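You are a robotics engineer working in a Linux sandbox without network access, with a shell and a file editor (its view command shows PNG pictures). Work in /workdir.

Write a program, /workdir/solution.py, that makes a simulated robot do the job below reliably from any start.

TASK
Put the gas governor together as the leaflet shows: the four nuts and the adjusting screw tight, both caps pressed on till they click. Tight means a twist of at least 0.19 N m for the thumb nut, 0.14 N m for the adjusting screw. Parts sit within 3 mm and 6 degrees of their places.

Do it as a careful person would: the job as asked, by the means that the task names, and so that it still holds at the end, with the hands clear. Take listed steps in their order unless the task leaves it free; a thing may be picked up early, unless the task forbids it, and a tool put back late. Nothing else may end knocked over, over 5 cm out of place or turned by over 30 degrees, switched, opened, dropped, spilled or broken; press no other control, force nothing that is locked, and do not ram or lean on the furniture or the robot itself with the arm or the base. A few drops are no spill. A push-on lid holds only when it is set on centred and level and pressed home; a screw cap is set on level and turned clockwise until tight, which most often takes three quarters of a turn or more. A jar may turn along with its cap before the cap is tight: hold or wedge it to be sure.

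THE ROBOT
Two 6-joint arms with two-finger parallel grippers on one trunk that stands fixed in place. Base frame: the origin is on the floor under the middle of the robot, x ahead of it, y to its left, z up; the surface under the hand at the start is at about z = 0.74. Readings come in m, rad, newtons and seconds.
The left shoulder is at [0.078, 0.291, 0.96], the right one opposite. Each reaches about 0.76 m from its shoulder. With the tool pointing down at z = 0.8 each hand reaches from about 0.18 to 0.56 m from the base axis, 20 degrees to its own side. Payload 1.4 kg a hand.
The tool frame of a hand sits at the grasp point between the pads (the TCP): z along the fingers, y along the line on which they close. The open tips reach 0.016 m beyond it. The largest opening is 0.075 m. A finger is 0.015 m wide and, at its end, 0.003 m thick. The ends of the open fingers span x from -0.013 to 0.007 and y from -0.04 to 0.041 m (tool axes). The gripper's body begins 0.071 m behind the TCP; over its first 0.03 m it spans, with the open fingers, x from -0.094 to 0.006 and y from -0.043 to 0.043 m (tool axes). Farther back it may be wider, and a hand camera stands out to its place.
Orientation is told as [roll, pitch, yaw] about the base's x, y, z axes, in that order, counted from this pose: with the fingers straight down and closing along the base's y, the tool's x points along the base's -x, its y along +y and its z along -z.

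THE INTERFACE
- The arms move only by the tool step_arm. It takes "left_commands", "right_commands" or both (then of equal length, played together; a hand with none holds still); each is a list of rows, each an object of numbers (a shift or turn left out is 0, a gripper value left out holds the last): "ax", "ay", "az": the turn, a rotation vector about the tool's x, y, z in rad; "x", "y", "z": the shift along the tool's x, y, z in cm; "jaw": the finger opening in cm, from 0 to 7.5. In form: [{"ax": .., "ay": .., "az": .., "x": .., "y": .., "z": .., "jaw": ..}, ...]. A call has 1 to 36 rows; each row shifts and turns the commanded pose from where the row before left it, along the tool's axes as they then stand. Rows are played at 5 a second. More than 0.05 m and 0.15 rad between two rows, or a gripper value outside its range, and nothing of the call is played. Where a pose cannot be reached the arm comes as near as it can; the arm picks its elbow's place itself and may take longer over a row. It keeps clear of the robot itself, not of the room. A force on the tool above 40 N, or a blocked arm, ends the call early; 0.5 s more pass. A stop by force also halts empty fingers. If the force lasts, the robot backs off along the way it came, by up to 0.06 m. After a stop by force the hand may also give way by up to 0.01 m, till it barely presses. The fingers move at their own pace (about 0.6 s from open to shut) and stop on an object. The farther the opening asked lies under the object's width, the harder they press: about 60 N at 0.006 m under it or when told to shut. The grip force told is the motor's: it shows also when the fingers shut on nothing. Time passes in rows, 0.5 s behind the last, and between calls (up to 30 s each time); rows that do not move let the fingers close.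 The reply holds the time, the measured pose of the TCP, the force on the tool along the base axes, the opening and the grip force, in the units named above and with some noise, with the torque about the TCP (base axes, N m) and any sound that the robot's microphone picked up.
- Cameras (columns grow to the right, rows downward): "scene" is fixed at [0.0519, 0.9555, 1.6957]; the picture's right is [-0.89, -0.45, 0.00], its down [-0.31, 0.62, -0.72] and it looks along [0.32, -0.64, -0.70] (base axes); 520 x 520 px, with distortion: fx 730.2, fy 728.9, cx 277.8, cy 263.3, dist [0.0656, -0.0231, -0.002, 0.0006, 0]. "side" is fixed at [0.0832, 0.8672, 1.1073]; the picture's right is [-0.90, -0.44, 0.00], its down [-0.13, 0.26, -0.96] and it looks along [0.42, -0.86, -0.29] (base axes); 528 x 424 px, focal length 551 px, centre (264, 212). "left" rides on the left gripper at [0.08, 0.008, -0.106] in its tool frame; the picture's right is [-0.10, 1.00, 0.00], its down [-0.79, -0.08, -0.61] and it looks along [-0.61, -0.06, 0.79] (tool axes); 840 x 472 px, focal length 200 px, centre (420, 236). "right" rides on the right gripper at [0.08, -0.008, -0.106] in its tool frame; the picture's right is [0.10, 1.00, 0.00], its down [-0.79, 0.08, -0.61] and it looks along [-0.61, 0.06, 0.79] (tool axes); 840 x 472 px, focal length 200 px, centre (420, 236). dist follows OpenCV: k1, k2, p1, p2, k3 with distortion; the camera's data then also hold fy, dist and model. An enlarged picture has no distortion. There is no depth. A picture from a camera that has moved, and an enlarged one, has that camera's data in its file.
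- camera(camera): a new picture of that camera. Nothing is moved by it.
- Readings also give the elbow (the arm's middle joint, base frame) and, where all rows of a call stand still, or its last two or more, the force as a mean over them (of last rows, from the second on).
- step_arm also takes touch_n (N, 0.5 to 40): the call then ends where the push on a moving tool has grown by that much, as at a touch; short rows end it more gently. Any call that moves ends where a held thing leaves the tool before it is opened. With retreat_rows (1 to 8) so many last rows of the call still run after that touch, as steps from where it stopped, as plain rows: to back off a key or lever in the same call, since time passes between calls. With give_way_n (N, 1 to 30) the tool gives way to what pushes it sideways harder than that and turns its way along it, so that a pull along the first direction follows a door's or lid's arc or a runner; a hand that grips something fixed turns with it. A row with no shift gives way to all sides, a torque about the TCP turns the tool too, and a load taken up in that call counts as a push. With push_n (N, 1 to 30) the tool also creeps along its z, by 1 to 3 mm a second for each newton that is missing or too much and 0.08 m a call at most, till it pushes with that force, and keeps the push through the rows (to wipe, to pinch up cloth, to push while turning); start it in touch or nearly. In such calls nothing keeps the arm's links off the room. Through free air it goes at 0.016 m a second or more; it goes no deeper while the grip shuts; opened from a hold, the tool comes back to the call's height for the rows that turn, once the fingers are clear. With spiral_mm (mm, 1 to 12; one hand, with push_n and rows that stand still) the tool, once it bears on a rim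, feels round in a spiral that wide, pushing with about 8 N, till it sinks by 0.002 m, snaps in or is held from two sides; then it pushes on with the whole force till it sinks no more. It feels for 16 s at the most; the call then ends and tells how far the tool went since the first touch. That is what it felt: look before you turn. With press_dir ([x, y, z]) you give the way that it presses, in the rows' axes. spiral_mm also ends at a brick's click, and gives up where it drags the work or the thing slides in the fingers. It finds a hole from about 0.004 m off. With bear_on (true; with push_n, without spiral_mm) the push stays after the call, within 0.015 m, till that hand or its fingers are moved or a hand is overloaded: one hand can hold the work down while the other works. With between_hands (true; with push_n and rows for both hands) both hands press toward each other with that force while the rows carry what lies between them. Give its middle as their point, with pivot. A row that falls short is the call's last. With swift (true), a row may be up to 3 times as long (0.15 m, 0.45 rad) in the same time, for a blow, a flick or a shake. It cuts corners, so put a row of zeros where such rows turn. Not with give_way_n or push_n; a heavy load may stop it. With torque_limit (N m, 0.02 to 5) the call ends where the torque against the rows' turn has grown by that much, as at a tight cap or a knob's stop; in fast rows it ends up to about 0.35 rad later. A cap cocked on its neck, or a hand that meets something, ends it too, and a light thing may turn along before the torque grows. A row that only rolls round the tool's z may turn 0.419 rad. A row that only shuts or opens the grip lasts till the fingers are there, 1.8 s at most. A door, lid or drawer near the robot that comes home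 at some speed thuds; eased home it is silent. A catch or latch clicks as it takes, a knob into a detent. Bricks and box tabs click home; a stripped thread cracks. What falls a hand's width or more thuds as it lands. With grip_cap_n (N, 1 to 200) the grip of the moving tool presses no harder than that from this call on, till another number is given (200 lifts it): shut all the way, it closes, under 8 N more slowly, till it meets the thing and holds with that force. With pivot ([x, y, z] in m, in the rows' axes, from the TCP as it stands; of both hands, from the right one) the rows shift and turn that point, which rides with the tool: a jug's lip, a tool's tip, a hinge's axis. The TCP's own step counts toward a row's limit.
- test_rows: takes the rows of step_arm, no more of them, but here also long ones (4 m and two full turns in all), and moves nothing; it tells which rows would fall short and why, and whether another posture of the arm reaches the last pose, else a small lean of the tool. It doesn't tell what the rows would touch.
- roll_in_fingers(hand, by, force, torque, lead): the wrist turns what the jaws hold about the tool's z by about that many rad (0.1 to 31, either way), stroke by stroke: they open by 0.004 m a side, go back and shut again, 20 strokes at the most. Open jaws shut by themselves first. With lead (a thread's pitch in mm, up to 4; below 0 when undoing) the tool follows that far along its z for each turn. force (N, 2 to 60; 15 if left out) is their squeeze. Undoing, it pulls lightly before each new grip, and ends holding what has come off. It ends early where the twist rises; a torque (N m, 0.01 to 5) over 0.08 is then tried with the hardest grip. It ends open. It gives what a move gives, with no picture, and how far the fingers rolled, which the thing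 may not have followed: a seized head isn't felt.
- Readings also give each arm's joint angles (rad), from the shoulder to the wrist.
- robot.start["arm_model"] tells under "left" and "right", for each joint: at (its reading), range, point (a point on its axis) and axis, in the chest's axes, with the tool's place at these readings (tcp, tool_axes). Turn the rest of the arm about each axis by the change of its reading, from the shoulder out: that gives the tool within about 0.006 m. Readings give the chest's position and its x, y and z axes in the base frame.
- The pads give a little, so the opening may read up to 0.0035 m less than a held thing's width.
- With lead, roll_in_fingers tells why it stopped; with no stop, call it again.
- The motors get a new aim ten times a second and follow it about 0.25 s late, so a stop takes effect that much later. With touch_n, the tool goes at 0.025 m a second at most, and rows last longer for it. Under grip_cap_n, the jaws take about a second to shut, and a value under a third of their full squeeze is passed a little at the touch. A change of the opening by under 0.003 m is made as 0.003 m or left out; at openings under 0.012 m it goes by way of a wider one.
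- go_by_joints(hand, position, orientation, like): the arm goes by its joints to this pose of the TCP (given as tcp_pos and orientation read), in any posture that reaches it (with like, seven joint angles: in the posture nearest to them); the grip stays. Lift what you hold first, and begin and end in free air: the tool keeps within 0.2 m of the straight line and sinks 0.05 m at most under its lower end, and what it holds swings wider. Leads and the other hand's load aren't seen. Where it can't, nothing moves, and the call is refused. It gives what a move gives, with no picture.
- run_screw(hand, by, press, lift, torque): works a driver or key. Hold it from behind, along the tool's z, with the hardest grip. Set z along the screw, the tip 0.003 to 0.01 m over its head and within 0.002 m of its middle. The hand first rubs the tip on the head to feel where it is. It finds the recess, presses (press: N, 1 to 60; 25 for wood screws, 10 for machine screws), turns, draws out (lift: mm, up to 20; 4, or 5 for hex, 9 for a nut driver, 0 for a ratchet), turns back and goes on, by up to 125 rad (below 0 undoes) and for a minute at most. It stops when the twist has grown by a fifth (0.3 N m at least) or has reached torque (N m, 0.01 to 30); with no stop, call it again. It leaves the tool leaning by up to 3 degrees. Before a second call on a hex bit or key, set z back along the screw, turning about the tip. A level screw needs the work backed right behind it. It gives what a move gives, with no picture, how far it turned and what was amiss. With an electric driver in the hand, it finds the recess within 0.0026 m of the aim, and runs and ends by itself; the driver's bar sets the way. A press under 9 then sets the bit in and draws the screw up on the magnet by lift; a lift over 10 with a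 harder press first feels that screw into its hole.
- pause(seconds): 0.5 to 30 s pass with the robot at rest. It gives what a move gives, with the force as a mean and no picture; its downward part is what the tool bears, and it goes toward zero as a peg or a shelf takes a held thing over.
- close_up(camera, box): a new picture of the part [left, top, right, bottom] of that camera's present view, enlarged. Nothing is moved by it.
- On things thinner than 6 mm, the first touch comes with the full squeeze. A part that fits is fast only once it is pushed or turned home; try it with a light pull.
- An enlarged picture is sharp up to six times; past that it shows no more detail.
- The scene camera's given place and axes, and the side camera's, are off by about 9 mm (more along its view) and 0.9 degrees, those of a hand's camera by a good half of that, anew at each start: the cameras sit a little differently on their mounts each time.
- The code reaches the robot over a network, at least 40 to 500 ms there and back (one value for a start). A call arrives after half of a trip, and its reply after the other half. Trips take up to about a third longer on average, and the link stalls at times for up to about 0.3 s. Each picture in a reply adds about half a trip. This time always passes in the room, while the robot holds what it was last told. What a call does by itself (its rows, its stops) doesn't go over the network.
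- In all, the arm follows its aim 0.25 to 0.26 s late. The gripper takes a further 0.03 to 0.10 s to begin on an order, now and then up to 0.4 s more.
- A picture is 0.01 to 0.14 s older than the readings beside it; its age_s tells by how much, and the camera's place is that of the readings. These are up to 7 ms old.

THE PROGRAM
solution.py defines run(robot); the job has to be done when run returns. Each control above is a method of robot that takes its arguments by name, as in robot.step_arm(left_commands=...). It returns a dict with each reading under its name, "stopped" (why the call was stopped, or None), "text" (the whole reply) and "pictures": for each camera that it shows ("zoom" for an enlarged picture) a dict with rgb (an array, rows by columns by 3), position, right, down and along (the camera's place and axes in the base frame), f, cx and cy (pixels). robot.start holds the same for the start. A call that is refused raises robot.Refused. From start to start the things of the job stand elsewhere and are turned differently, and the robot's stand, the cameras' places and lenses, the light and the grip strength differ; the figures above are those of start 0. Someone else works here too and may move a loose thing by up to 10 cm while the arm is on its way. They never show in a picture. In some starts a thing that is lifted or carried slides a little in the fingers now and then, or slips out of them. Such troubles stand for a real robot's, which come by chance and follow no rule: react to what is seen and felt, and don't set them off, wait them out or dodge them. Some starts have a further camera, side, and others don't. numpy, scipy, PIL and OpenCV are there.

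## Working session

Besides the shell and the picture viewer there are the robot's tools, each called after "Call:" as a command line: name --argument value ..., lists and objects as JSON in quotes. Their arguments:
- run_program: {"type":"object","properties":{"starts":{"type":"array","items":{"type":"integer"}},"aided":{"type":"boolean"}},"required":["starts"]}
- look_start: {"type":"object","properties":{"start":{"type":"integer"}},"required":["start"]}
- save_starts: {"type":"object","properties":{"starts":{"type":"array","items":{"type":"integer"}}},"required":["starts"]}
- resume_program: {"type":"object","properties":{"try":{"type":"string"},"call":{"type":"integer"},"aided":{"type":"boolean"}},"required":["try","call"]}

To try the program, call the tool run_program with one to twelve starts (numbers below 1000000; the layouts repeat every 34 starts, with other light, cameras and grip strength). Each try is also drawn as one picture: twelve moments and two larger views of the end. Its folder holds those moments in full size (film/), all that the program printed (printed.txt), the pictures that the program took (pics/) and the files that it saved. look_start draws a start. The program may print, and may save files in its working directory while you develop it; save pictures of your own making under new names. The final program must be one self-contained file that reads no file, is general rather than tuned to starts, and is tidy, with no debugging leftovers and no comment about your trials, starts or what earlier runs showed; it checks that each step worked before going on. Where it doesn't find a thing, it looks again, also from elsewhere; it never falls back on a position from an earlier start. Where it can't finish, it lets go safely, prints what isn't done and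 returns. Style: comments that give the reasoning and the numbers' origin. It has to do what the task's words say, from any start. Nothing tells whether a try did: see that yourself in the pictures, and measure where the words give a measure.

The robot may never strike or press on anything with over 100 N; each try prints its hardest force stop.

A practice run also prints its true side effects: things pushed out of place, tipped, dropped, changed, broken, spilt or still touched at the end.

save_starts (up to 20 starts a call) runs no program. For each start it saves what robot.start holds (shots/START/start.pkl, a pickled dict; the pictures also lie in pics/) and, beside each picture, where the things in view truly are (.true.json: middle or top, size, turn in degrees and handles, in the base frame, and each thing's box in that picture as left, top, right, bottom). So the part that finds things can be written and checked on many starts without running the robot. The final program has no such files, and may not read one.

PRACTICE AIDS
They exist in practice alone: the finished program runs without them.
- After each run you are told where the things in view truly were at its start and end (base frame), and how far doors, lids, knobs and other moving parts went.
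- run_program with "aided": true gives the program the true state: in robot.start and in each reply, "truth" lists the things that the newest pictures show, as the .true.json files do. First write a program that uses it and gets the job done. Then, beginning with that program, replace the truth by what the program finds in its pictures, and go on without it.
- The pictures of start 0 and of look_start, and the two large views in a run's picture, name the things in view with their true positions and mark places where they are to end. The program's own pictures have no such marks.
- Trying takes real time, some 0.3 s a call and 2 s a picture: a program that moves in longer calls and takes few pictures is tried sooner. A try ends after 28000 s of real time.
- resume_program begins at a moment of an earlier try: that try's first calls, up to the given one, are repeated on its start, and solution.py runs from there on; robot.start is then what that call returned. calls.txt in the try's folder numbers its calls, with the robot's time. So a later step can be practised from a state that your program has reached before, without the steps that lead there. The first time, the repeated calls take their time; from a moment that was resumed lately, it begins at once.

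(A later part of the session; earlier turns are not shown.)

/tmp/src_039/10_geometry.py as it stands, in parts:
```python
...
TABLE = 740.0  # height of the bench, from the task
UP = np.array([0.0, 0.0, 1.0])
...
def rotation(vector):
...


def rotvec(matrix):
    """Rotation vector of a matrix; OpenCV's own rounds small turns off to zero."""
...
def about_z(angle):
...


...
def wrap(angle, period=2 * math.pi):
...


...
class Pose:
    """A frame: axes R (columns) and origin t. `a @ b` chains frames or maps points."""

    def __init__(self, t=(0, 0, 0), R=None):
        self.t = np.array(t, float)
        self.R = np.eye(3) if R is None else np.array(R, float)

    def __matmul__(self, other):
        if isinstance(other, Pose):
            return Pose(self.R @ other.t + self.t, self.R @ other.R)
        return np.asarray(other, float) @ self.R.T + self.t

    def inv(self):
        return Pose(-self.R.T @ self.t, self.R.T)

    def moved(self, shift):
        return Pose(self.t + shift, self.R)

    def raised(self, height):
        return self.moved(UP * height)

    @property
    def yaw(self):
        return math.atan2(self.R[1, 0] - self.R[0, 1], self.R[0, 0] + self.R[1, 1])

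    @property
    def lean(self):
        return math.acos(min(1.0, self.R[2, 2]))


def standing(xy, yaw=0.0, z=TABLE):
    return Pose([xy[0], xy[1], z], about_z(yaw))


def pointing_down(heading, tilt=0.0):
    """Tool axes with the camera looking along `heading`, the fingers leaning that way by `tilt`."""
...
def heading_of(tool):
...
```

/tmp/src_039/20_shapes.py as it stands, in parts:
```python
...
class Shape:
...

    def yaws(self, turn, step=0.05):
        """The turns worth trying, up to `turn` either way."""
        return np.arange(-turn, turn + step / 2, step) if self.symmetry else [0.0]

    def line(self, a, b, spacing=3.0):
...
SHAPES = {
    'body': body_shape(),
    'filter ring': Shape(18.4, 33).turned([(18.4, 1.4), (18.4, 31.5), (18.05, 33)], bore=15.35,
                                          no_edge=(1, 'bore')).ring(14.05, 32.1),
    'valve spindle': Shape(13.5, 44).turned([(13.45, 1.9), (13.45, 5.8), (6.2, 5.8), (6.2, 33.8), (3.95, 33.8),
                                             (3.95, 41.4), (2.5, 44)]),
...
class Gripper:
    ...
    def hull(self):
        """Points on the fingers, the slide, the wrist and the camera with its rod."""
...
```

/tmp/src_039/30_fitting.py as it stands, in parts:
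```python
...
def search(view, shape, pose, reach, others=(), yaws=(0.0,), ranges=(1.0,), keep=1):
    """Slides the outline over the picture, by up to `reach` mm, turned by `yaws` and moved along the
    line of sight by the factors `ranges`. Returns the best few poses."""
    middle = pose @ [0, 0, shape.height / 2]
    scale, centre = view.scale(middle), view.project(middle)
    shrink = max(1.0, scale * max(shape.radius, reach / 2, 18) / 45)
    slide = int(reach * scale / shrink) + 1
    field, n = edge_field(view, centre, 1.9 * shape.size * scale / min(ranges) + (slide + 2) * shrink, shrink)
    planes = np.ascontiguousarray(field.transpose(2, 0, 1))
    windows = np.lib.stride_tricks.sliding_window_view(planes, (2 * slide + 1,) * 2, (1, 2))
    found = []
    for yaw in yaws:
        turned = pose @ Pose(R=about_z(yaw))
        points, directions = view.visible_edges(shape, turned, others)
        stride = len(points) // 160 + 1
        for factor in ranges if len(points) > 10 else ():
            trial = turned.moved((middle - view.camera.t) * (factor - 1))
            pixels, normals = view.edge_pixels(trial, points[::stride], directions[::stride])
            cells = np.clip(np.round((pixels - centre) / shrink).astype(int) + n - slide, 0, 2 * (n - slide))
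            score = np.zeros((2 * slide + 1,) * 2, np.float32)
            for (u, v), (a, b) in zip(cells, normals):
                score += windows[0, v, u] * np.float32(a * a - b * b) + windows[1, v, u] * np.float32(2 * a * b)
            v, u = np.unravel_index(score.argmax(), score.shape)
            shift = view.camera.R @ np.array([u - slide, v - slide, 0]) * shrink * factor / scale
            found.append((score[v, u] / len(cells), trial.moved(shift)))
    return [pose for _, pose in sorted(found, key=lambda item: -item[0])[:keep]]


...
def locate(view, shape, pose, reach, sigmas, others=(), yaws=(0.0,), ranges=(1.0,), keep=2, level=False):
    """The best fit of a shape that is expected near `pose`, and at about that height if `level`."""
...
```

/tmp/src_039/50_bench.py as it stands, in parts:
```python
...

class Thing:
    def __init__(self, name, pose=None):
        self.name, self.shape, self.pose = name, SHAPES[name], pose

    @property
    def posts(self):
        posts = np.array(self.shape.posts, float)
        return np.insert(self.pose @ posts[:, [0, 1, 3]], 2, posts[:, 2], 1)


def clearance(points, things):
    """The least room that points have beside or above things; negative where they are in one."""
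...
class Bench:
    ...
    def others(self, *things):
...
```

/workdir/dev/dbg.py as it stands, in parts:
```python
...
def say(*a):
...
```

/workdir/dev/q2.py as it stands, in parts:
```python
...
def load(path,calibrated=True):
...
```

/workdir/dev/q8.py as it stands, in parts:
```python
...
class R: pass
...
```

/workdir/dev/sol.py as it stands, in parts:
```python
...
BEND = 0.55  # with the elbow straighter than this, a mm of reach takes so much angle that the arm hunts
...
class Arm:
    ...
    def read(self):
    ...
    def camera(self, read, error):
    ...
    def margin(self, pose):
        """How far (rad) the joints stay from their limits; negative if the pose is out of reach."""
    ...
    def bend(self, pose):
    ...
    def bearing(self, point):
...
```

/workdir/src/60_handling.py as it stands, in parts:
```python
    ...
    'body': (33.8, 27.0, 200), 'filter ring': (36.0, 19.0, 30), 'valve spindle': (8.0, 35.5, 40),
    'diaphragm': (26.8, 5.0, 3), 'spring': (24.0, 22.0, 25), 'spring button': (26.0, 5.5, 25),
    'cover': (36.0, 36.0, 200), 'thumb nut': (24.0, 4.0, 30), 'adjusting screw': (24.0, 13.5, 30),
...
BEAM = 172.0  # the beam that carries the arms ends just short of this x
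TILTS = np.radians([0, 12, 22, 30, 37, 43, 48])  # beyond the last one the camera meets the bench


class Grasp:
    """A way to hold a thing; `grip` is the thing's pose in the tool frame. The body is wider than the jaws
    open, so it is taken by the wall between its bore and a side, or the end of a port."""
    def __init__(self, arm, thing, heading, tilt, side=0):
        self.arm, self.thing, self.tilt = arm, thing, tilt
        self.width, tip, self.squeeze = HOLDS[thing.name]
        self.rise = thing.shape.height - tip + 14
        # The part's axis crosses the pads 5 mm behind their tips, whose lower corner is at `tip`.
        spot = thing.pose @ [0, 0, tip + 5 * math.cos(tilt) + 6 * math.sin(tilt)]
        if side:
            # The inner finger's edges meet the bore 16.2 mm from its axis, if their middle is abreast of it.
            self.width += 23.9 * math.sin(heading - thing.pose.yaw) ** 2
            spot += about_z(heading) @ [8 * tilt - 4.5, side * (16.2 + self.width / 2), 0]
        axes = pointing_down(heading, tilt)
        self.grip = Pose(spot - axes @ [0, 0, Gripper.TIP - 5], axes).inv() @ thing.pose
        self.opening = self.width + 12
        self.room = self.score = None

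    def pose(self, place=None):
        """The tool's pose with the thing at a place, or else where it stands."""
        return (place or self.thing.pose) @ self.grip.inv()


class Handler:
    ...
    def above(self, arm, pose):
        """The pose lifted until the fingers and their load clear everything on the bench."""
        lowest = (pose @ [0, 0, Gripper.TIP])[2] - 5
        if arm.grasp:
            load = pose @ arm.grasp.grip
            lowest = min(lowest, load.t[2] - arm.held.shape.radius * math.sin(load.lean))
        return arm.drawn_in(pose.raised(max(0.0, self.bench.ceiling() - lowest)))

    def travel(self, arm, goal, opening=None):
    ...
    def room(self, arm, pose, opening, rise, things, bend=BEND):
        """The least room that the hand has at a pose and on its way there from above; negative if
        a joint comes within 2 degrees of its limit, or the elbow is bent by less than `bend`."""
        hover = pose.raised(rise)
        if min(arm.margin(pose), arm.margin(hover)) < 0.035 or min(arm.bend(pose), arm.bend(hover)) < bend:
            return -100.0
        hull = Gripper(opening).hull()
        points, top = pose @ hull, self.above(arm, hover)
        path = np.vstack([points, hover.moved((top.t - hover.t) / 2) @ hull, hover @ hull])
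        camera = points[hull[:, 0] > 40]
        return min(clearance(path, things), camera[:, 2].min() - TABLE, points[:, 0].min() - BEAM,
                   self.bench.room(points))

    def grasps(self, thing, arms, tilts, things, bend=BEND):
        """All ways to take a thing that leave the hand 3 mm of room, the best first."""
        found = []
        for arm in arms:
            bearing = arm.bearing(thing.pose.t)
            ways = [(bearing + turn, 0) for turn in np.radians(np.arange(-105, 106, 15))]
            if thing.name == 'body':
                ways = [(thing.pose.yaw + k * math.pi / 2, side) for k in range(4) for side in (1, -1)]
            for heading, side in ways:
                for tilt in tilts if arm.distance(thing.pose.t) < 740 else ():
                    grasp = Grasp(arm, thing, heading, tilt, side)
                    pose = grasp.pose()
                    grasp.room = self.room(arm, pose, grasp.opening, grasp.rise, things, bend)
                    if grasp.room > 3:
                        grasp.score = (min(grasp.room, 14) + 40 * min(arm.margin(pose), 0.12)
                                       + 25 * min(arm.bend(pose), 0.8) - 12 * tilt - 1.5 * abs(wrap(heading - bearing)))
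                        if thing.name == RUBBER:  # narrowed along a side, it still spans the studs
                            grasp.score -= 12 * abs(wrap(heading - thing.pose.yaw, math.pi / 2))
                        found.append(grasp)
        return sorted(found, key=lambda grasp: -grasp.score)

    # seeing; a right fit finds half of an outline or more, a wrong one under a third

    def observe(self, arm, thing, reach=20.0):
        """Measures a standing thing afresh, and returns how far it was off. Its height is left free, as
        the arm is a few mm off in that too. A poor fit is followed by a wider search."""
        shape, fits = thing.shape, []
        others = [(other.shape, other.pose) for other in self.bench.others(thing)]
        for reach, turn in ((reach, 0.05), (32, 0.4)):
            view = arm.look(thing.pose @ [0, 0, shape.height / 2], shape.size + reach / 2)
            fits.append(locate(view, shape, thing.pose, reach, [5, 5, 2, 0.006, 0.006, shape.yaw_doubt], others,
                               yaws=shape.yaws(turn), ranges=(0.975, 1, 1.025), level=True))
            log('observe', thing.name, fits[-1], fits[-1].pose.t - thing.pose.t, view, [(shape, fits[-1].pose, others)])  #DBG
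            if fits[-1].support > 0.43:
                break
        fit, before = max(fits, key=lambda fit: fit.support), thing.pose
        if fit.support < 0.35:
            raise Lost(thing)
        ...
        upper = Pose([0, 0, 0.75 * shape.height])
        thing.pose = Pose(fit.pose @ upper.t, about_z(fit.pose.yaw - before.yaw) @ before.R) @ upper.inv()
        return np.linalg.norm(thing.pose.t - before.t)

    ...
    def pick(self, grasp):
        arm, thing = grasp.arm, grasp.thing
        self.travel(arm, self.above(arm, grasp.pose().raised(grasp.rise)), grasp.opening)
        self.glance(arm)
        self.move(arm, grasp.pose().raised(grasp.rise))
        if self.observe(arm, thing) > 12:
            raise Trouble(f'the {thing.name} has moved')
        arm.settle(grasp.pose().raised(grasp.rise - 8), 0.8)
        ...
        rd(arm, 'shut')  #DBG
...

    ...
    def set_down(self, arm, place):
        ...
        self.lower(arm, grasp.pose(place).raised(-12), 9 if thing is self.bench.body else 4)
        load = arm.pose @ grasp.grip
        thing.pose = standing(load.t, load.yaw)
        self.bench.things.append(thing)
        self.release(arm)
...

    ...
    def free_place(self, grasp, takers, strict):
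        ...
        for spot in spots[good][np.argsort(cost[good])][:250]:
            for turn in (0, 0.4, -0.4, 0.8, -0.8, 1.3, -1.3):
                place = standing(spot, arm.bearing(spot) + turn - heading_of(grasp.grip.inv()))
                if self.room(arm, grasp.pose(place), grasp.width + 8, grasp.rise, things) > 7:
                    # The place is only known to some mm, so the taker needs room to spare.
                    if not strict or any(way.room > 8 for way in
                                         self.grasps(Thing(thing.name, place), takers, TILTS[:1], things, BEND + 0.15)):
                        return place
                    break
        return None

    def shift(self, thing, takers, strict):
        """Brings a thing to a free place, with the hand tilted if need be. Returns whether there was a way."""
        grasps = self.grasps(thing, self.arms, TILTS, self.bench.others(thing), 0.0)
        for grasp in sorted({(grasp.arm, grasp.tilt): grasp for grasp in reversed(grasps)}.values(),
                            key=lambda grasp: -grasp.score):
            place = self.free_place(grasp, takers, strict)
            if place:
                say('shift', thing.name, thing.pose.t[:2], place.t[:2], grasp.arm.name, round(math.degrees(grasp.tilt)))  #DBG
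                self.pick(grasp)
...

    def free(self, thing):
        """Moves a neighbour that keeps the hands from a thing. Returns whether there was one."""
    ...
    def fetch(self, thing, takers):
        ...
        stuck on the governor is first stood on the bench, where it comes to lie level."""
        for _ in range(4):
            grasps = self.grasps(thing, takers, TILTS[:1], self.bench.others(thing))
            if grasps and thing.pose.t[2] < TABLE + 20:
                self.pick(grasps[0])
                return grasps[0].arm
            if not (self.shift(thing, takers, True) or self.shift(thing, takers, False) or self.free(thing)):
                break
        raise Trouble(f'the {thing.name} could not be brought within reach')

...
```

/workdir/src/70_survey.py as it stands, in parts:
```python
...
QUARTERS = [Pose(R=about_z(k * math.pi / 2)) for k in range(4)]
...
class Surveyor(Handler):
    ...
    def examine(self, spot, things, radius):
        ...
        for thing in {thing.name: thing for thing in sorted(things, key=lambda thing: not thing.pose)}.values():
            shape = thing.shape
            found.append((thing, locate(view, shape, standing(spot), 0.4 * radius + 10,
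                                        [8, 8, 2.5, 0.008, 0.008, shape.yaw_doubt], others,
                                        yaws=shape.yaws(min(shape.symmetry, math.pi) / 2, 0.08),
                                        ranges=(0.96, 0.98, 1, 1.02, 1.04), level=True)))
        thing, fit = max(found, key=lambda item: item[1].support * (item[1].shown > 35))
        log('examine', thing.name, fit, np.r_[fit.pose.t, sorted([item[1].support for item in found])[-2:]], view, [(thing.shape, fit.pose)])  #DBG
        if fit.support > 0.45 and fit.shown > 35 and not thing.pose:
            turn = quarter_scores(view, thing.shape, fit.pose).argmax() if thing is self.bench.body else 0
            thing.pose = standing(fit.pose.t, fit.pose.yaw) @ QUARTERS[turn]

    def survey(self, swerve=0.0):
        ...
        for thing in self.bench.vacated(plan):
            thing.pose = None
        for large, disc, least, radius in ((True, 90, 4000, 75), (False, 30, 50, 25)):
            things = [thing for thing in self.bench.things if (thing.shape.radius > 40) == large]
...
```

Call:
run_program --starts '[9,12,16,17,43,50,47,85]' --aided true

```text
start 9: the program ran to its end; ended at 611 s after 512 calls; force stops 0; side effects: none; picture: runs/044_start9/film.png
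truly, at the start (base frame, m): governor body middle [0.471, 0.348, 0.775], turned 3.0 degrees; filter ring middle [0.612, 0.287, 0.756], turned 141.0 degrees; valve spindle middle [0.385, 0.447, 0.762], turned 79.0 degrees; diaphragm middle [0.34, 0.046, 0.75], turned -67.0 degrees; spring middle [0.616, 0.205, 0.759], turned -43.0 degrees; spring button middle [0.583, 0.07, 0.747], turned 103.0 degrees; governor cover middle [0.482, 0.078, 0.775], turned 180.0 degrees; thumb nut middle [0.568, -0.129, 0.746], turned -102.0 degrees; thumb nut middle [0.528, 0.213, 0.746], turned -131.0 degrees; thumb nut middle [0.372, -0.169, 0.746], turned -120.0 degrees; thumb nut middle [0.485, -0.027, 0.746], turned 70.0 degrees; adjusting screw middle [0.272, -0.132, 0.752], turned -165.0 degrees; dust cap middle [0.441, -0.191, 0.753], turned -95.0 degrees; test point cap middle [0.338, 0.2, 0.749], turned -167.0 degrees; swirl disc middle [0.445, 0.77, 0.791], turned -90.0 degrees; swirl disc rest middle [0.445, 0.77, 0.745], turned -90.0 degrees
truly, at the end (base frame, m): governor body middle [0.471, 0.348, 0.775], turned 3.0 degrees; filter ring middle [0.612, 0.287, 0.756], turned 141.0 degrees; valve spindle middle [0.385, 0.446, 0.762], turned 80.0 degrees; diaphragm middle [0.34, 0.046, 0.75], turned -67.0 degrees; spring middle [0.616, 0.205, 0.759], turned -43.0 degrees; spring button middle [0.583, 0.07, 0.747], turned 103.0 degrees; governor cover middle [0.482, 0.078, 0.775], turned 180.0 degrees; thumb nut middle [0.545, -0.21, 0.746], turned -97.0 degrees; thumb nut middle [0.528, 0.213, 0.746], turned -131.0 degrees; thumb nut middle [0.373, -0.17, 0.746], turned -121.0 degrees; thumb nut middle [0.485, -0.027, 0.746], turned 70.0 degrees; adjusting screw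 middle [0.274, -0.132, 0.752], turned -167.0 degrees; dust cap middle [0.442, -0.191, 0.753], turned -95.0 degrees; test point cap middle [0.337, 0.2, 0.749], turned -167.0 degrees; swirl disc middle [0.445, 0.77, 0.791], turned -90.0 degrees; swirl disc rest middle [0.445, 0.77, 0.745], turned -90.0 degrees

start 12: the program ran to its end; ended at 875 s after 665 calls; force stops 0; side effects: none; picture: runs/044_start12/film.png
truly, at the start (base frame, m): governor body middle [0.656, 0.026, 0.775], turned -71.0 degrees; filter ring middle [0.474, 0.124, 0.756], turned 72.0 degrees; valve spindle middle [0.577, 0.228, 0.762], turned -171.0 degrees; diaphragm middle [0.341, 0.329, 0.75], turned -129.0 degrees; spring middle [0.338, 0.103, 0.759], turned -164.0 degrees; spring button middle [0.515, 0.297, 0.747], turned -172.0 degrees; governor cover middle [0.405, -0.046, 0.775], turned 111.0 degrees; thumb nut middle [0.45, 0.265, 0.746], turned -46.0 degrees; thumb nut middle [0.303, 0.037, 0.746], turned -55.0 degrees; thumb nut middle [0.484, -0.14, 0.746], turned -119.0 degrees; thumb nut middle [0.575, -0.071, 0.746], turned -49.0 degrees; adjusting screw middle [0.663, -0.168, 0.752], turned -19.0 degrees; dust cap middle [0.598, -0.145, 0.753], turned 148.0 degrees; test point cap middle [0.223, 0.21, 0.749], turned -58.0 degrees
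truly, at the end (base frame, m): governor body middle [0.656, 0.026, 0.775], turned -71.0 degrees; filter ring middle [0.472, 0.124, 0.756], turned 72.0 degrees; valve spindle middle [0.577, 0.228, 0.762], turned -171.0 degrees; diaphragm middle [0.341, 0.329, 0.75], turned -129.0 degrees; spring middle [0.337, 0.104, 0.759], turned -169.0 degrees; spring button middle [0.514, 0.297, 0.748], turned -173.0 degrees; governor cover middle [0.405, -0.046, 0.775], turned 111.0 degrees; thumb nut middle [0.452, 0.266, 0.746], turned -48.0 degrees; thumb nut middle [0.303, 0.038, 0.746], turned -58.0 degrees; thumb nut middle [0.484, -0.14, 0.746], turned -119.0 degrees; thumb nut middle [0.575, -0.071, 0.746], turned -49.0 degrees; adjusting screw middle [0.663, -0.168, 0.752], turned -19.0 degrees; dust cap middle [0.599, -0.146, 0.753], turned 148.0 degrees; test point cap middle [0.223, 0.21, 0.749], turned -58.0 degrees; governor leaflet middle [0.697, 0.324, 0.873], turned -47.0 degrees; parts bin middle [0.41, 0.608, 0.8], turned -49.0 degrees

start 16: the program ran to its end; ended at 557 s after 502 calls; force stops 0; side effects: none; picture: runs/044_start16/film.png
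truly, at the start (base frame, m): governor body middle [0.575, -0.03, 0.775], turned 170.0 degrees; filter ring middle [0.553, 0.184, 0.756], turned -93.0 degrees; valve spindle middle [0.441, 0.169, 0.762], turned 67.0 degrees; diaphragm middle [0.378, 0.008, 0.75], turned -94.0 degrees; spring middle [0.653, 0.077, 0.759], turned -59.0 degrees; spring button middle [0.585, 0.083, 0.747], turned 172.0 degrees; governor cover middle [0.536, -0.213, 0.775], turned 96.0 degrees; thumb nut middle [0.323, -0.197, 0.746], turned -53.0 degrees; thumb nut middle [0.397, -0.144, 0.746], turned -145.0 degrees; thumb nut middle [0.409, -0.089, 0.746], turned -137.0 degrees; thumb nut middle [0.337, -0.147, 0.746], turned -154.0 degrees; adjusting screw middle [0.617, -0.298, 0.752], turned -89.0 degrees; dust cap middle [0.448, -0.38, 0.753], turned -30.0 degrees; test point cap middle [0.525, 0.136, 0.749], turned -160.0 degrees; swirl disc middle [0.495, 0.62, 0.791], turned -90.0 degrees; swirl disc rest middle [0.495, 0.62, 0.745], turned -90.0 degrees
truly, at the end (base frame, m): governor body middle [0.575, -0.03, 0.775], turned 170.0 degrees; filter ring middle [0.554, 0.183, 0.756], turned -93.0 degrees; valve spindle middle [0.505, 0.222, 0.762], turned 66.0 degrees; diaphragm middle [0.378, 0.008, 0.75], turned -94.0 degrees; spring middle [0.653, 0.077, 0.759], turned -59.0 degrees; spring button middle [0.585, 0.083, 0.747], turned 172.0 degrees; governor cover middle [0.536, -0.213, 0.775], turned 96.0 degrees; thumb nut middle [0.325, -0.197, 0.746], turned -53.0 degrees; thumb nut middle [0.397, -0.144, 0.746], turned -145.0 degrees; thumb nut middle [0.409, -0.089, 0.746], turned -137.0 degrees; thumb nut middle [0.339, -0.148, 0.746], turned -154.0 degrees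; adjusting screw middle [0.617, -0.298, 0.752], turned -89.0 degrees; dust cap middle [0.401, -0.376, 0.753], turned -23.0 degrees; test point cap middle [0.525, 0.138, 0.749], turned -160.0 degrees

start 17: the program ran to its end; ended at 1093 s after 815 calls; force stops 0; side effects: none; picture: runs/044_start17/film.png
truly, at the start (base frame, m): governor body middle [0.533, 0.063, 0.775], turned -85.0 degrees; filter ring middle [0.555, -0.126, 0.756], turned 29.0 degrees; valve spindle middle [0.578, 0.345, 0.762], turned -180.0 degrees; diaphragm middle [0.324, 0.138, 0.75], turned -65.0 degrees; spring middle [0.576, 0.201, 0.759], turned -127.0 degrees; spring button middle [0.429, -0.001, 0.747], turned -71.0 degrees; governor cover middle [0.499, -0.305, 0.775], turned -3.0 degrees; thumb nut middle [0.592, -0.336, 0.746], turned 178.0 degrees; thumb nut middle [0.261, -0.004, 0.746], turned 177.0 degrees; thumb nut middle [0.441, -0.103, 0.746], turned -54.0 degrees; thumb nut middle [0.432, -0.171, 0.746], turned 122.0 degrees; adjusting screw middle [0.361, -0.12, 0.752], turned -151.0 degrees; dust cap middle [0.312, -0.227, 0.753], turned 56.0 degrees; test point cap middle [0.345, 0.254, 0.749], turned -61.0 degrees
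truly, at the end (base frame, m): governor body middle [0.533, 0.063, 0.775], turned -85.0 degrees; filter ring middle [0.559, -0.124, 0.756], turned 30.0 degrees; valve spindle middle [0.578, 0.347, 0.762], turned -179.0 degrees; diaphragm middle [0.324, 0.138, 0.75], turned -65.0 degrees; spring middle [0.578, 0.199, 0.759], turned -130.0 degrees; spring button middle [0.433, 0.002, 0.748], turned -71.0 degrees; governor cover middle [0.499, -0.305, 0.775], turned -3.0 degrees; thumb nut middle [0.592, -0.336, 0.746], turned 178.0 degrees; thumb nut middle [0.262, 0.0, 0.746], turned 177.0 degrees; thumb nut middle [0.445, -0.104, 0.746], turned -53.0 degrees; thumb nut middle [0.432, -0.171, 0.746], turned 122.0 degrees; adjusting screw middle [0.363, -0.12, 0.752], turned -151.0 degrees; dust cap middle [0.312, -0.227, 0.753], turned 56.0 degrees; test point cap middle [0.343, 0.255, 0.749], turned -60.0 degrees; governor leaflet middle [0.762, 0.104, 0.873], turned -87.0 degrees; parts bin middle [0.77, 0.49, 0.8], turned -94.0 degrees

start 43: the program ran to its end; ended at 797 s after 599 calls; force stops 0; side effects: none; picture: runs/044_start43/film.png
truly, at the start (base frame, m): governor body middle [0.471, 0.348, 0.775], turned 3.0 degrees; filter ring middle [0.612, 0.287, 0.756], turned 141.0 degrees; valve spindle middle [0.386, 0.446, 0.762], turned 79.0 degrees; diaphragm middle [0.34, 0.046, 0.75], turned -68.0 degrees; spring middle [0.616, 0.205, 0.759], turned -43.0 degrees; spring button middle [0.583, 0.07, 0.747], turned 103.0 degrees; governor cover middle [0.482, 0.078, 0.775], turned 180.0 degrees; thumb nut middle [0.568, -0.129, 0.746], turned -102.0 degrees; thumb nut middle [0.528, 0.213, 0.746], turned -131.0 degrees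; thumb nut middle [0.372, -0.169, 0.746], turned -120.0 degrees; thumb nut middle [0.485, -0.027, 0.746], turned 70.0 degrees; adjusting screw middle [0.272, -0.132, 0.752], turned -165.0 degrees; dust cap middle [0.441, -0.192, 0.753], turned -95.0 degrees; test point cap middle [0.338, 0.2, 0.749], turned -167.0 degrees
truly, at the end (base frame, m): governor body middle [0.471, 0.348, 0.775], turned 3.0 degrees; filter ring middle [0.612, 0.287, 0.756], turned 141.0 degrees; valve spindle middle [0.385, 0.446, 0.762], turned 79.0 degrees; diaphragm middle [0.34, 0.046, 0.75], turned -68.0 degrees; spring middle [0.616, 0.205, 0.759], turned -43.0 degrees; spring button middle [0.583, 0.07, 0.747], turned 103.0 degrees; governor cover middle [0.482, 0.078, 0.775], turned 180.0 degrees; thumb nut middle [0.571, -0.127, 0.746], turned -102.0 degrees; thumb nut middle [0.528, 0.213, 0.746], turned -131.0 degrees; thumb nut middle [0.372, -0.169, 0.746], turned -120.0 degrees; thumb nut middle [0.485, -0.027, 0.746], turned 70.0 degrees; adjusting screw middle [0.275, -0.131, 0.752], turned -166.0 degrees; dust cap middle [0.441, -0.191, 0.753], turned -95.0 degrees; test point cap middle [0.34, 0.199, 0.749], turned -167.0 degrees; parts bin middle [0.77, -0.21, 0.8], turned -88.0 degrees; swirl disc middle [0.445, 0.77, 0.791], turned -90.0 degrees

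start 50: the program ran to its end; ended at 680 s after 479 calls; force stops 0; side effects: none; picture: runs/044_start50/film.png
truly, at the start (base frame, m): governor body middle [0.575, -0.03, 0.775], turned 170.0 degrees; filter ring middle [0.553, 0.184, 0.756], turned -93.0 degrees; valve spindle middle [0.441, 0.169, 0.762], turned 67.0 degrees; diaphragm middle [0.378, 0.008, 0.75], turned -94.0 degrees; spring middle [0.653, 0.077, 0.759], turned -59.0 degrees; spring button middle [0.585, 0.083, 0.747], turned 172.0 degrees; governor cover middle [0.536, -0.213, 0.775], turned 96.0 degrees; thumb nut middle [0.323, -0.197, 0.746], turned -53.0 degrees; thumb nut middle [0.397, -0.144, 0.746], turned -145.0 degrees; thumb nut middle [0.409, -0.089, 0.746], turned -137.0 degrees; thumb nut middle [0.337, -0.147, 0.746], turned -154.0 degrees; adjusting screw middle [0.617, -0.298, 0.752], turned -89.0 degrees; dust cap middle [0.448, -0.38, 0.753], turned -30.0 degrees; test point cap middle [0.525, 0.136, 0.749], turned -160.0 degrees; swirl disc middle [0.495, 0.62, 0.791], turned -90.0 degrees; swirl disc rest middle [0.495, 0.62, 0.745], turned -90.0 degrees
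truly, at the end (base frame, m): governor body middle [0.575, -0.03, 0.775], turned 170.0 degrees; filter ring middle [0.634, 0.173, 0.756], turned -94.0 degrees; valve spindle middle [0.439, 0.172, 0.762], turned 66.0 degrees; diaphragm middle [0.378, 0.008, 0.75], turned -94.0 degrees; spring middle [0.653, 0.077, 0.759], turned -59.0 degrees; spring button middle [0.585, 0.083, 0.747], turned 172.0 degrees; governor cover middle [0.536, -0.213, 0.775], turned 96.0 degrees; thumb nut middle [0.325, -0.197, 0.746], turned -53.0 degrees; thumb nut middle [0.397, -0.144, 0.746], turned -145.0 degrees; thumb nut middle [0.409, -0.089, 0.746], turned -137.0 degrees; thumb nut middle [0.34, -0.146, 0.746], turned -154.0 degrees; adjusting screw middle [0.617, -0.298, 0.752], turned -89.0 degrees; dust cap middle [0.446, -0.381, 0.753], turned -30.0 degrees; test point cap middle [0.527, 0.136, 0.749], turned -159.0 degrees; governor leaflet middle [0.823, -0.013, 0.873], turned -88.0 degrees; parts bin middle [0.82, 0.44, 0.8], turned -94.0 degrees

start 47: the program ran to its end; ended at 915 s after 669 calls; force stops 0; side effects: none; picture: runs/044_start47/film.png
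truly, at the start (base frame, m): governor body middle [0.478, 0.166, 0.775], turned -88.0 degrees; filter ring middle [0.519, 0.513, 0.756], turned -24.0 degrees; valve spindle middle [0.37, 0.118, 0.762], turned 70.0 degrees; diaphragm middle [0.511, 0.352, 0.75], turned 106.0 degrees; spring middle [0.376, 0.395, 0.759], turned -82.0 degrees; spring button middle [0.283, 0.371, 0.747], turned 105.0 degrees; governor cover middle [0.543, -0.047, 0.775], turned 145.0 degrees; thumb nut middle [0.353, -0.008, 0.746], turned 119.0 degrees; thumb nut middle [0.292, 0.29, 0.746], turned 25.0 degrees; thumb nut middle [0.287, -0.157, 0.746], turned -101.0 degrees; thumb nut middle [0.266, 0.026, 0.746], turned -104.0 degrees; adjusting screw middle [0.623, 0.154, 0.752], turned -80.0 degrees; dust cap middle [0.552, -0.172, 0.753], turned 116.0 degrees; test point cap middle [0.425, 0.295, 0.749], turned 168.0 degrees; swirl disc middle [0.445, 0.82, 0.791], turned -90.0 degrees
truly, at the end (base frame, m): governor body middle [0.478, 0.166, 0.775], turned -88.0 degrees; filter ring middle [0.521, 0.515, 0.756], turned -25.0 degrees; valve spindle middle [0.347, 0.212, 0.762], turned 70.0 degrees; diaphragm middle [0.511, 0.352, 0.75], turned 106.0 degrees; spring middle [0.374, 0.395, 0.759], turned -84.0 degrees; spring button middle [0.284, 0.372, 0.748], turned 106.0 degrees; governor cover middle [0.543, -0.047, 0.775], turned 145.0 degrees; thumb nut middle [0.353, -0.008, 0.746], turned 119.0 degrees; thumb nut middle [0.292, 0.29, 0.746], turned 27.0 degrees; thumb nut middle [0.287, -0.157, 0.746], turned -101.0 degrees; thumb nut middle [0.268, 0.026, 0.746], turned -104.0 degrees; adjusting screw middle [0.623, 0.154, 0.752], turned -80.0 degrees; dust cap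 middle [0.554, -0.171, 0.753], turned 116.0 degrees; test point cap middle [0.423, 0.296, 0.749], turned 168.0 degrees; parts bin middle [0.77, -0.16, 0.8], turned -88.0 degrees

start 85: the program ran to its end; ended at 713 s after 602 calls; force stops 0; side effects: none; picture: runs/044_start85/film.png
truly, at the start (base frame, m): governor body middle [0.533, 0.063, 0.775], turned -85.0 degrees; filter ring middle [0.555, -0.126, 0.756], turned 29.0 degrees; valve spindle middle [0.578, 0.345, 0.762], turned -180.0 degrees; diaphragm middle [0.324, 0.138, 0.75], turned -65.0 degrees; spring middle [0.576, 0.201, 0.759], turned -127.0 degrees; spring button middle [0.429, -0.001, 0.747], turned -71.0 degrees; governor cover middle [0.499, -0.305, 0.775], turned -3.0 degrees; thumb nut middle [0.592, -0.336, 0.746], turned 178.0 degrees; thumb nut middle [0.261, -0.004, 0.746], turned 177.0 degrees; thumb nut middle [0.441, -0.103, 0.746], turned -54.0 degrees; thumb nut middle [0.432, -0.171, 0.746], turned 122.0 degrees; adjusting screw middle [0.361, -0.12, 0.752], turned -151.0 degrees; dust cap middle [0.312, -0.227, 0.753], turned 56.0 degrees; test point cap middle [0.345, 0.254, 0.749], turned -61.0 degrees
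truly, at the end (base frame, m): governor body middle [0.533, 0.063, 0.775], turned -85.0 degrees; filter ring middle [0.557, -0.126, 0.756], turned 30.0 degrees; valve spindle middle [0.574, 0.269, 0.749], turned 173.0 degrees; diaphragm middle [0.324, 0.138, 0.75], turned -65.0 degrees; spring middle [0.598, 0.14, 0.759], turned -127.0 degrees; spring button middle [0.432, 0.004, 0.748], turned -70.0 degrees; governor cover middle [0.499, -0.305, 0.775], turned -3.0 degrees; thumb nut middle [0.592, -0.336, 0.746], turned 178.0 degrees; thumb nut middle [0.263, 0.001, 0.746], turned 177.0 degrees; thumb nut middle [0.443, -0.104, 0.746], turned -53.0 degrees; thumb nut middle [0.432, -0.171, 0.746], turned 122.0 degrees; adjusting screw middle [0.363, -0.12, 0.752], turned -151.0 degrees; dust cap middle [0.313, -0.228, 0.753], turned 56.0 degrees; test point cap middle [0.345, 0.256, 0.749], turned -60.0 degrees; swirl disc middle [0.445, 0.67, 0.791], turned -90.0 degrees; swirl disc rest middle [0.445, 0.67, 0.745], turned -90.0 degrees
```

```bash
cd /workdir; python3 tools/rep.py 044 | sed 's/(left hand): the held thing left the tool; the commanded[ p]*//g;s/(right hand): the held thing left the tool; the commanded[ p]*//g' | cut -c1-520; for d in runs/044_start*; do grep -c LIFT $d/log.txt; done | tr '\n' ' '; grep -B7 -E "^TROUBLE the valve" runs/044_start85/log.txt | cut -c1-130
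```

```text
12 | slid spring [ 1  0 11  0  0  0] | DONE {}
16 | TROUBLE the valve spindle is not where it was (0, array([63.00, 52.00])) | STOP t553 stopped in row 4 | TROUBLE the dust cap is not in the fingers (0, array([-46.00,   5.00])) | DONE {}
17 | DONE {}
43 | DONE {}
47 | TROUBLE the valve spindle is not where it was (0, array([-24.00,  93.00])) | DONE {}
50 | TROUBLE the filter ring is not where it was (0, array([ 79.00, -12.00])) | DONE {}
85 | TROUBLE the spring is not where it was (0, array([ 17.00, -62.00])) | STOP t341 stopped in row 3 | TROUBLE the filter ring is not in the fingers (0, array([ 1.00, -0.00])) | >> t410 heard: thud | STOP t410 stopped in row 6 | TROUBLE the valve spindle is not in the fingers (105, array([ -7.00, -79.00])) | DONE {}
9 | TROUBLE the thumb nut is not where it was (0, array([-28.00, -84.00])) | DONE {}
low: [('cal', 'right', 0.26), ('ins', 'spring', 0.44), ('obs', 'filter ring', 0.13), ('obs', 'thumb nut', 0.03), ('spo', 'body', 0.35)]
16 12 20 12 18 11 15 12 #52 observe valve spindle 0.79/173 [-0.14  0.45 -0.42]
#53 observe valve spindle 0.80/173 [ 0.47 -0.67 -0.02]
t398 l lower p [575.91 346.91 791.59] F [-1.00 -0.60 -0.10] w21.7 g0 
t402 l shut p [576.90 346.30 792.46] F [-1.30 -0.10  0.30] w6.7 g44 
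#54 inspect valve spindle 0.81/145 [-0.33  0.08 -0.80 -0.89  0.14  0.36]
  >> t410 heard: thud
  STOP t410 stopped in row 6 (left hand): the held thing left the tool; the commanded pose is now the measured one
TROUBLE the valve spindle is not in the fingers (105, array([ -7.00, -79.00]))
```

```bash
cd /workdir && cp -r src /tmp/src_044 && python3 - <<'EOF'
def edit(p,pairs):
    s=open(p).read()
    for a,b in pairs:
        assert s.count(a)==1,(p,a,s.count(a))
        s=s.replace(a,b)
    open(p,'w').write(s)
edit('src/10_geometry.py',[("return math.acos(min(1.0, self.R[2, 2]))","return math.acos(np.clip(self.R[2, 2], -1, 1))"),
('''def standing(xy, yaw=0.0, z=TABLE):
    return Pose([xy[0], xy[1], z], about_z(yaw))
''','''def standing(xy, yaw=0.0):
    return Pose([xy[0], xy[1], TABLE], about_z(yaw))
'''),
('''    @property
    def lean(self):''','''    @property
    def azimuth(self):
        """The way that its z leans."""
        return math.atan2(self.R[1, 2], self.R[0, 2])

    @property
    def lean(self):''')])
edit('src/20_shapes.py',[('''    def yaws(self, turn, step=0.05):
        """The turns worth trying, up to `turn` either way."""
        return np.arange(-turn, turn + step / 2, step) if self.symmetry else [0.0]
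''','''    def yaws(self, turn, step=0.05, lean=0.0):
        """The turns about the vertical that are worth trying, up to `turn` either way."""
        return np.arange(-turn, turn + step / 2, step) if self.symmetry or math.sin(lean) > 0.7 else [0.0]

    def doubts(self, pose, shift, lean):
        """Sigmas along its own axes when it is at rest: its height is known better than its place, and
        it turns only about the vertical."""
        up = abs(pose.R[2])
        return np.r_[shift * (1 - 0.6 * up), lean + 0.15 * up[:2], self.yaw_doubt]

    def leaning(self, lean):
        """Its pose with its axis leaning toward +x, its middle over the origin and its lowest point at z = 0."""
        lowest = min(0, *(z * math.cos(lean) - r * math.sin(lean) for _, _, r, z in self.posts))
        return Pose([-self.height / 2 * math.sin(lean), 0, -lowest], rotation([0, lean, 0]))
''')])
edit('src/30_fitting.py',[("turned = pose @ Pose(R=about_z(yaw))","turned = Pose(middle, about_z(yaw)) @ pose.moved(-middle)")])
edit('src/50_bench.py',[('''class Thing:
    def __init__(self, name, pose=None):
        self.name, self.shape, self.pose = name, SHAPES[name], pose

    @property
    def posts(self):
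        posts = np.array(self.shape.posts, float)
        return np.insert(self.pose @ posts[:, [0, 1, 3]], 2, posts[:, 2], 1)
''','''# The leans (degrees) at which a part that has fallen may come to rest, other than upright. The ring
# and the spring are alike at both ends; the wide parts do not topple.
TOPPLED = {'filter ring': [90], 'valve spindle': [105], 'spring': [90], 'spring button': [90, 180],
           'thumb nut': [90, 180], 'adjusting screw': [98, 180], 'dust cap': [90, 180], 'test point cap': [90, 180]}


class Thing:
    def __init__(self, name, pose=None):
        self.name, self.shape, self.pose = name, SHAPES[name], pose
        self.leans = [0.0]  # those at which it may rest

    def forget(self):
        """It has to be looked for, and may have toppled."""
        self.pose, self.leans = None, np.radians([0] + TOPPLED.get(self.name, []))

    @property
    def toppled(self):
        return self.pose.lean > 1.0

    def settled(self, pose):
        """How it comes to rest on the bench from a pose."""
        lean = min(self.leans, key=lambda lean: abs(lean - pose.lean))
        if not lean:
            return standing(pose.t, pose.yaw)
        return standing(pose @ [0, 0, self.shape.height / 2], pose.azimuth) @ self.shape.leaning(lean)

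    @property
    def posts(self):
        posts = np.array(self.shape.posts, float)
        tops = self.pose @ posts[:, [0, 1, 3]] + np.outer(posts[:, 2], UP) * math.sin(self.pose.lean)
        return np.insert(tops, 2, posts[:, 2], 1)
''')])
edit('src/60_handling.py',[
("        thing.pose = None\n","        thing.forget()\n"),
('''RUBBER = 'diaphragm\'''','''# Where along its axis a toppled part is gripped, and its width there.
WAISTS = {'filter ring': (17, 36.0), 'valve spindle': (21, 12.4), 'spring': (19, 24.0), 'spring button': (10, 26.0),
          'thumb nut': (9.5, 24.0), 'adjusting screw': (19, 24.0), 'dust cap': (14, 43.0), 'test point cap': (10, 15.0)}
RUBBER = 'diaphragm\''''),
('''the camera meets the bench
''','''the camera meets the bench
# Leaning back, the hand's slide meets it at 35 degrees. From the one limit to the other, the hand turns a
# toppled part so far that it falls the rest of the way.
RIGHTING = np.radians([46, -31])
'''),
('''        spot = thing.pose @ [0, 0, tip + 5 * math.cos(tilt) + 6 * math.sin(tilt)]
        if side:
''','''        pads = 5 * math.cos(tilt) + 6 * abs(math.sin(tilt))
        spot = thing.pose @ [0, 0, tip + pads]
        self.posture = Pose()  # how it is to be set down
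        if thing.toppled:
            waist, self.width = WAISTS[thing.name]
            spot = thing.pose @ [0, 0, waist]
            spot[2] = max(spot[2], TABLE + 2.5 + pads)
            self.rise = thing.posts[:, 3].max() - spot[2] + pads + 14
        if side:
'''),
('''        self.opening = self.width + 12
''','''        if thing.toppled:
            self.lay(tilt)
        self.opening = self.width + 12
'''),
('''    def pose(self, place=None):
''','''    def lay(self, tilt):
        """Plans to set the thing down as it lies in the fingers when the hand has this tilt."""
        held = Pose(R=pointing_down(0, tilt) @ self.grip.R)
        leaning = self.thing.shape.leaning(held.lean)
        self.posture = Pose(leaning.t, about_z(-held.azimuth) @ held.R)

    def pose(self, place=None):
'''),
('''            lowest = min(lowest, load.t[2] - arm.held.shape.radius * math.sin(load.lean))
''','''            lowest = min(lowest, load.t[2] - arm.held.shape.radius * math.sin(load.lean))
            lowest -= 20 * arm.held.toppled  # room for the hand to swing
'''),
('''        camera = points[hull[:, 0] > 40]
        return min(clearance(path, things), camera[:, 2].min() - TABLE, points[:, 0].min() - BEAM,
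''','''        rear = points[hull[:, 2] < -40]
        return min(clearance(path, things), rear[:, 2].min() - TABLE, points[:, 0].min() - BEAM,
'''),
('''            for heading, side in ways:
''','''            elif math.sin(thing.pose.lean) > 0.7:
                ways = [(thing.pose.azimuth, 0), (thing.pose.azimuth + math.pi, 0)]
            for heading, side in ways:
'''),
('''                        grasp.score = (min(grasp.room, 14) + 40 * min(arm.margin(pose), 0.12)
                                       + 25 * min(arm.bend(pose), 0.8) - 12 * tilt - 1.5 * abs(wrap(heading - bearing)))
''','''                        grasp.score = (min(grasp.room, 14) + 40 * min(arm.margin(pose), 0.12) - 12 * abs(tilt)
                                       + 25 * min(arm.bend(pose), 0.8) - 1.5 * abs(wrap(heading - bearing)))
'''),
('''    # seeing; a right fit''','''    def onward_grasps(self, thing, arms, things, bend=BEND):
        """The grasps that get on with the job: from straight above, or for a toppled thing those that right it."""
        if not thing.toppled:
            return self.grasps(thing, arms, TILTS[:1], things, bend)
        grasps = self.grasps(thing, arms, RIGHTING, things, bend)
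        for grasp in grasps:
            grasp.lay(RIGHTING.sum() - grasp.tilt)
        return [grasp for grasp in grasps if grasp.posture.lean < thing.pose.lean - 1]

    # seeing; a right fit'''),
('''            fits.append(locate(view, shape, thing.pose, reach, [5, 5, 2, 0.006, 0.006, shape.yaw_doubt], others,
                               yaws=shape.yaws(turn), ranges=(0.975, 1, 1.025), level=True))
''','''            fits.append(locate(view, shape, thing.pose, reach, shape.doubts(thing.pose, 5, 0.006), others,
                               yaws=shape.yaws(turn, 0.05, thing.pose.lean), ranges=(0.975, 1, 1.025), level=True))
'''),
('''        thing.pose = Pose(fit.pose @ upper.t, about_z(fit.pose.yaw - before.yaw) @ before.R) @ upper.inv()
''','''        turn = about_z(rotvec(fit.pose.R @ before.R.T)[2])
        thing.pose = Pose(fit.pose @ upper.t, turn @ before.R) @ upper.inv()
'''),
('''        load = arm.pose @ grasp.grip
        thing.pose = standing(load.t, load.yaw)
''','''        thing.pose = thing.settled(arm.pose @ grasp.grip)
'''),
('''        arm, thing = grasp.arm, grasp.thing
        things = self.bench.others(thing) + self.reserved
''','''        arm, thing = grasp.arm, grasp.thing
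        heading = heading_of(grasp.pose(grasp.posture))
        least = 3 if thing.toppled else 7  # room for the hand, which has to come near the bench to right a thing
        things = self.bench.others(thing) + self.reserved
'''),
('''            for turn in (0, 0.4, -0.4, 0.8, -0.8, 1.3, -1.3):
                place = standing(spot, arm.bearing(spot) + turn - heading_of(grasp.grip.inv()))
                if self.room(arm, grasp.pose(place), grasp.width + 8, grasp.rise, things) > 7:
                    # The place is only known to some mm, so the taker needs room to spare.
                    if not strict or any(way.room > 8 for way in
                                         self.grasps(Thing(thing.name, place), takers, TILTS[:1], things, BEND + 0.15)):
                        return place
                    break
''','''            for turn in (0, 0.4, -0.4, 0.8, -0.8, 1.3, -1.3):
                place = standing(spot, arm.bearing(spot) + turn - heading) @ grasp.posture
                if self.room(arm, grasp.pose(place), grasp.width + 8, grasp.rise, things) > least:
                    # The place is only known to some mm, so the taker needs room to spare.
                    there = Thing(thing.name, thing.settled(place))
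                    if not strict or any(way.room > least + 1 for way in
                                         self.onward_grasps(there, takers, things, BEND + 0.15)):
                        return place
                    if not there.toppled:  # an upright one is as good or bad at any turn
                        break
'''),
('''        """Brings a thing to a free place, with the hand tilted if need be. Returns whether there was a way."""
        grasps = self.grasps(thing, self.arms, TILTS, self.bench.others(thing), 0.0)
''','''        """Brings a thing to a free place, with the hand tilted if need be. Returns whether there was a way."""
        return self.carry(self.grasps(thing, self.arms, TILTS, self.bench.others(thing), 0.0), takers, strict)

    def carry(self, grasps, takers, strict):
        """Uses the best of these grasps for which there is a free place."""
'''),
("say('shift', thing.name, thing.pose.t[:2], place.t[:2],","say('shift', grasp.thing.name, grasp.thing.pose.t[:2], place.t[:2], round(math.degrees(grasp.thing.pose.lean)), round(math.degrees(place.lean)),"),
('''        for _ in range(4):
            grasps = self.grasps(thing, takers, TILTS[:1], self.bench.others(thing))
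            if grasps and thing.pose.t[2] < TABLE + 20:
                self.pick(grasps[0])
                return grasps[0].arm
            if not (self.shift(thing, takers, True) or self.shift(thing, takers, False) or self.free(thing)):
                break
''','''        for _ in range(7):
            arms = self.arms if thing.toppled else takers
            grasps = self.onward_grasps(thing, arms, self.bench.others(thing))
            if thing.toppled:
                if self.carry(grasps, arms, True) or self.carry(grasps, arms, False):
                    continue
            elif grasps and thing.pose.t[2] < TABLE + 20:
                self.pick(grasps[0])
                return grasps[0].arm
            if not (self.shift(thing, arms, True) or self.shift(thing, arms, False) or self.free(thing)):
                break
'''),
])
edit('src/70_survey.py',[('''            shape = thing.shape
            found.append((thing, locate(view, shape, standing(spot), 0.4 * radius + 10,
                                        [8, 8, 2.5, 0.008, 0.008, shape.yaw_doubt], others,
                                        yaws=shape.yaws(min(shape.symmetry, math.pi) / 2, 0.08),
                                        ranges=(0.96, 0.98, 1, 1.02, 1.04), level=True)))
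''','''            shape = thing.shape
            for lean in [0.0] if thing.pose else thing.leans:
                pose = standing(spot) @ shape.leaning(lean)
                yaws = shape.yaws(math.pi if lean else min(shape.symmetry, math.pi) / 2, 0.08, lean)
                found.append((thing, locate(view, shape, pose, 0.4 * radius + 10, shape.doubts(pose, 7, 0.008), others,
                                            yaws, (0.96, 0.98, 1, 1.02, 1.04), 5 if lean else 2, level=True)))
                if len(thing.leans) > 1: say('  posture', thing.name, round(math.degrees(lean)), '%.2f/%d' % (found[-1][1].support, found[-1][1].shown))  #DBG
'''),
("            thing.pose = standing(fit.pose.t, fit.pose.yaw) @ QUARTERS[turn]","            thing.pose = thing.settled(fit.pose) @ QUARTERS[turn]"),
("            thing.pose = None\n","            thing.forget()\n")])
EOF
grep -n "standing(.*,.*,.*)" src/*.py dev/dbg.py | grep -v "def " | cut -c1-140; cat dev/q8.py
```

```text
src/50_bench.py:29:        return standing(pose @ [0, 0, self.shape.height / 2], pose.azimuth) @ self.shape.leaning(lean)
src/80_assembly.py:104:                if (standing(spot, yaw) @ np.insert(STUDS, 2, 0, 1))[:, 0].min() < BEAM + 95:
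src/80_assembly.py:109:                found.append((cost, standing(spot, yaw), [part for part, gap in zip(parts, gaps) if gap < 24]))
"""offline planner on true layouts"""
from sol import *
import sol,pickle,glob,sys,json,time
np.set_printoptions(precision=0,suppress=True,linewidth=170)
class R: pass
class Fake(Assembler):
    def pick(self,g): g.arm.grasp=g;self.bench.things.remove(g.thing);self.n.append(g.thing.name[:6]+g.arm.name[0].upper()+('%d'%round(math.degrees(g.tilt)) if g.tilt else ''))
    def set_down(self,arm,place): arm.held.pose=place;self.bench.things.append(arm.held);arm.grasp=None;self.n[-1]+='*'
sol.say=lambda *a:None
for s in range(int(sys.argv[1]),20,2):
    r=R();r.start=pickle.load(open(f'/workdir/shots/{s}/start.pkl','rb'))
    T=json.load(open(glob.glob(f'/workdir/shots/{s}/pics/*scene*.true.json')[0]));T=T if isinstance(T,list) else T.get('things',T)
    H=Fake(r);H.n=[];t0=time.time();H.bench.on_mat=H.bench.unblocked=np.full(Plan.POINTS.shape[:2],300.)
    for t in T:
        c=[x for x in H.bench.missing() if x.name==t['name'].replace('governor ','')]
        if c: c[0].pose=standing(np.array(t['centre'][:2])*1000,math.radians(t['yaw']))
    b=H.bench.body;p0=b.pose.t[:2]
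    sw=[]
    try:
        for i in range(8):
            if H.suits(b.pose,2): break
            if not H.arrange(): print('   no arrange');break
        sw=[]
        for st in H.steps:
            arms=list(H.workers(st))
            if not arms: raise Trouble('no worker '+st.name+str(st.at)+' d%.0f'%min(a.distance(b.pose.t) for a in H.arms))
            part=min((t for t in H.bench.others() if t.name==st.name),key=lambda t:min(a.distance(t.pose.t) for a in arms))
            a=H.fetch(part,arms);a.grasp=None;H.n.pop();b.shape=b.shape.plus(part.shape,(*st.at,st.seat))
            if st.thread or 'cap' in st.name: sw.append(3*(len(H.swing(a,st))-1))
    except Trouble as e: print('   TROUBLE',e)
    print(s,p0,'->',b.pose.t[:2],round(math.degrees(b.pose.yaw)),' '.join(H.n),sw,'%.0fs'%(time.time()-t0))
```

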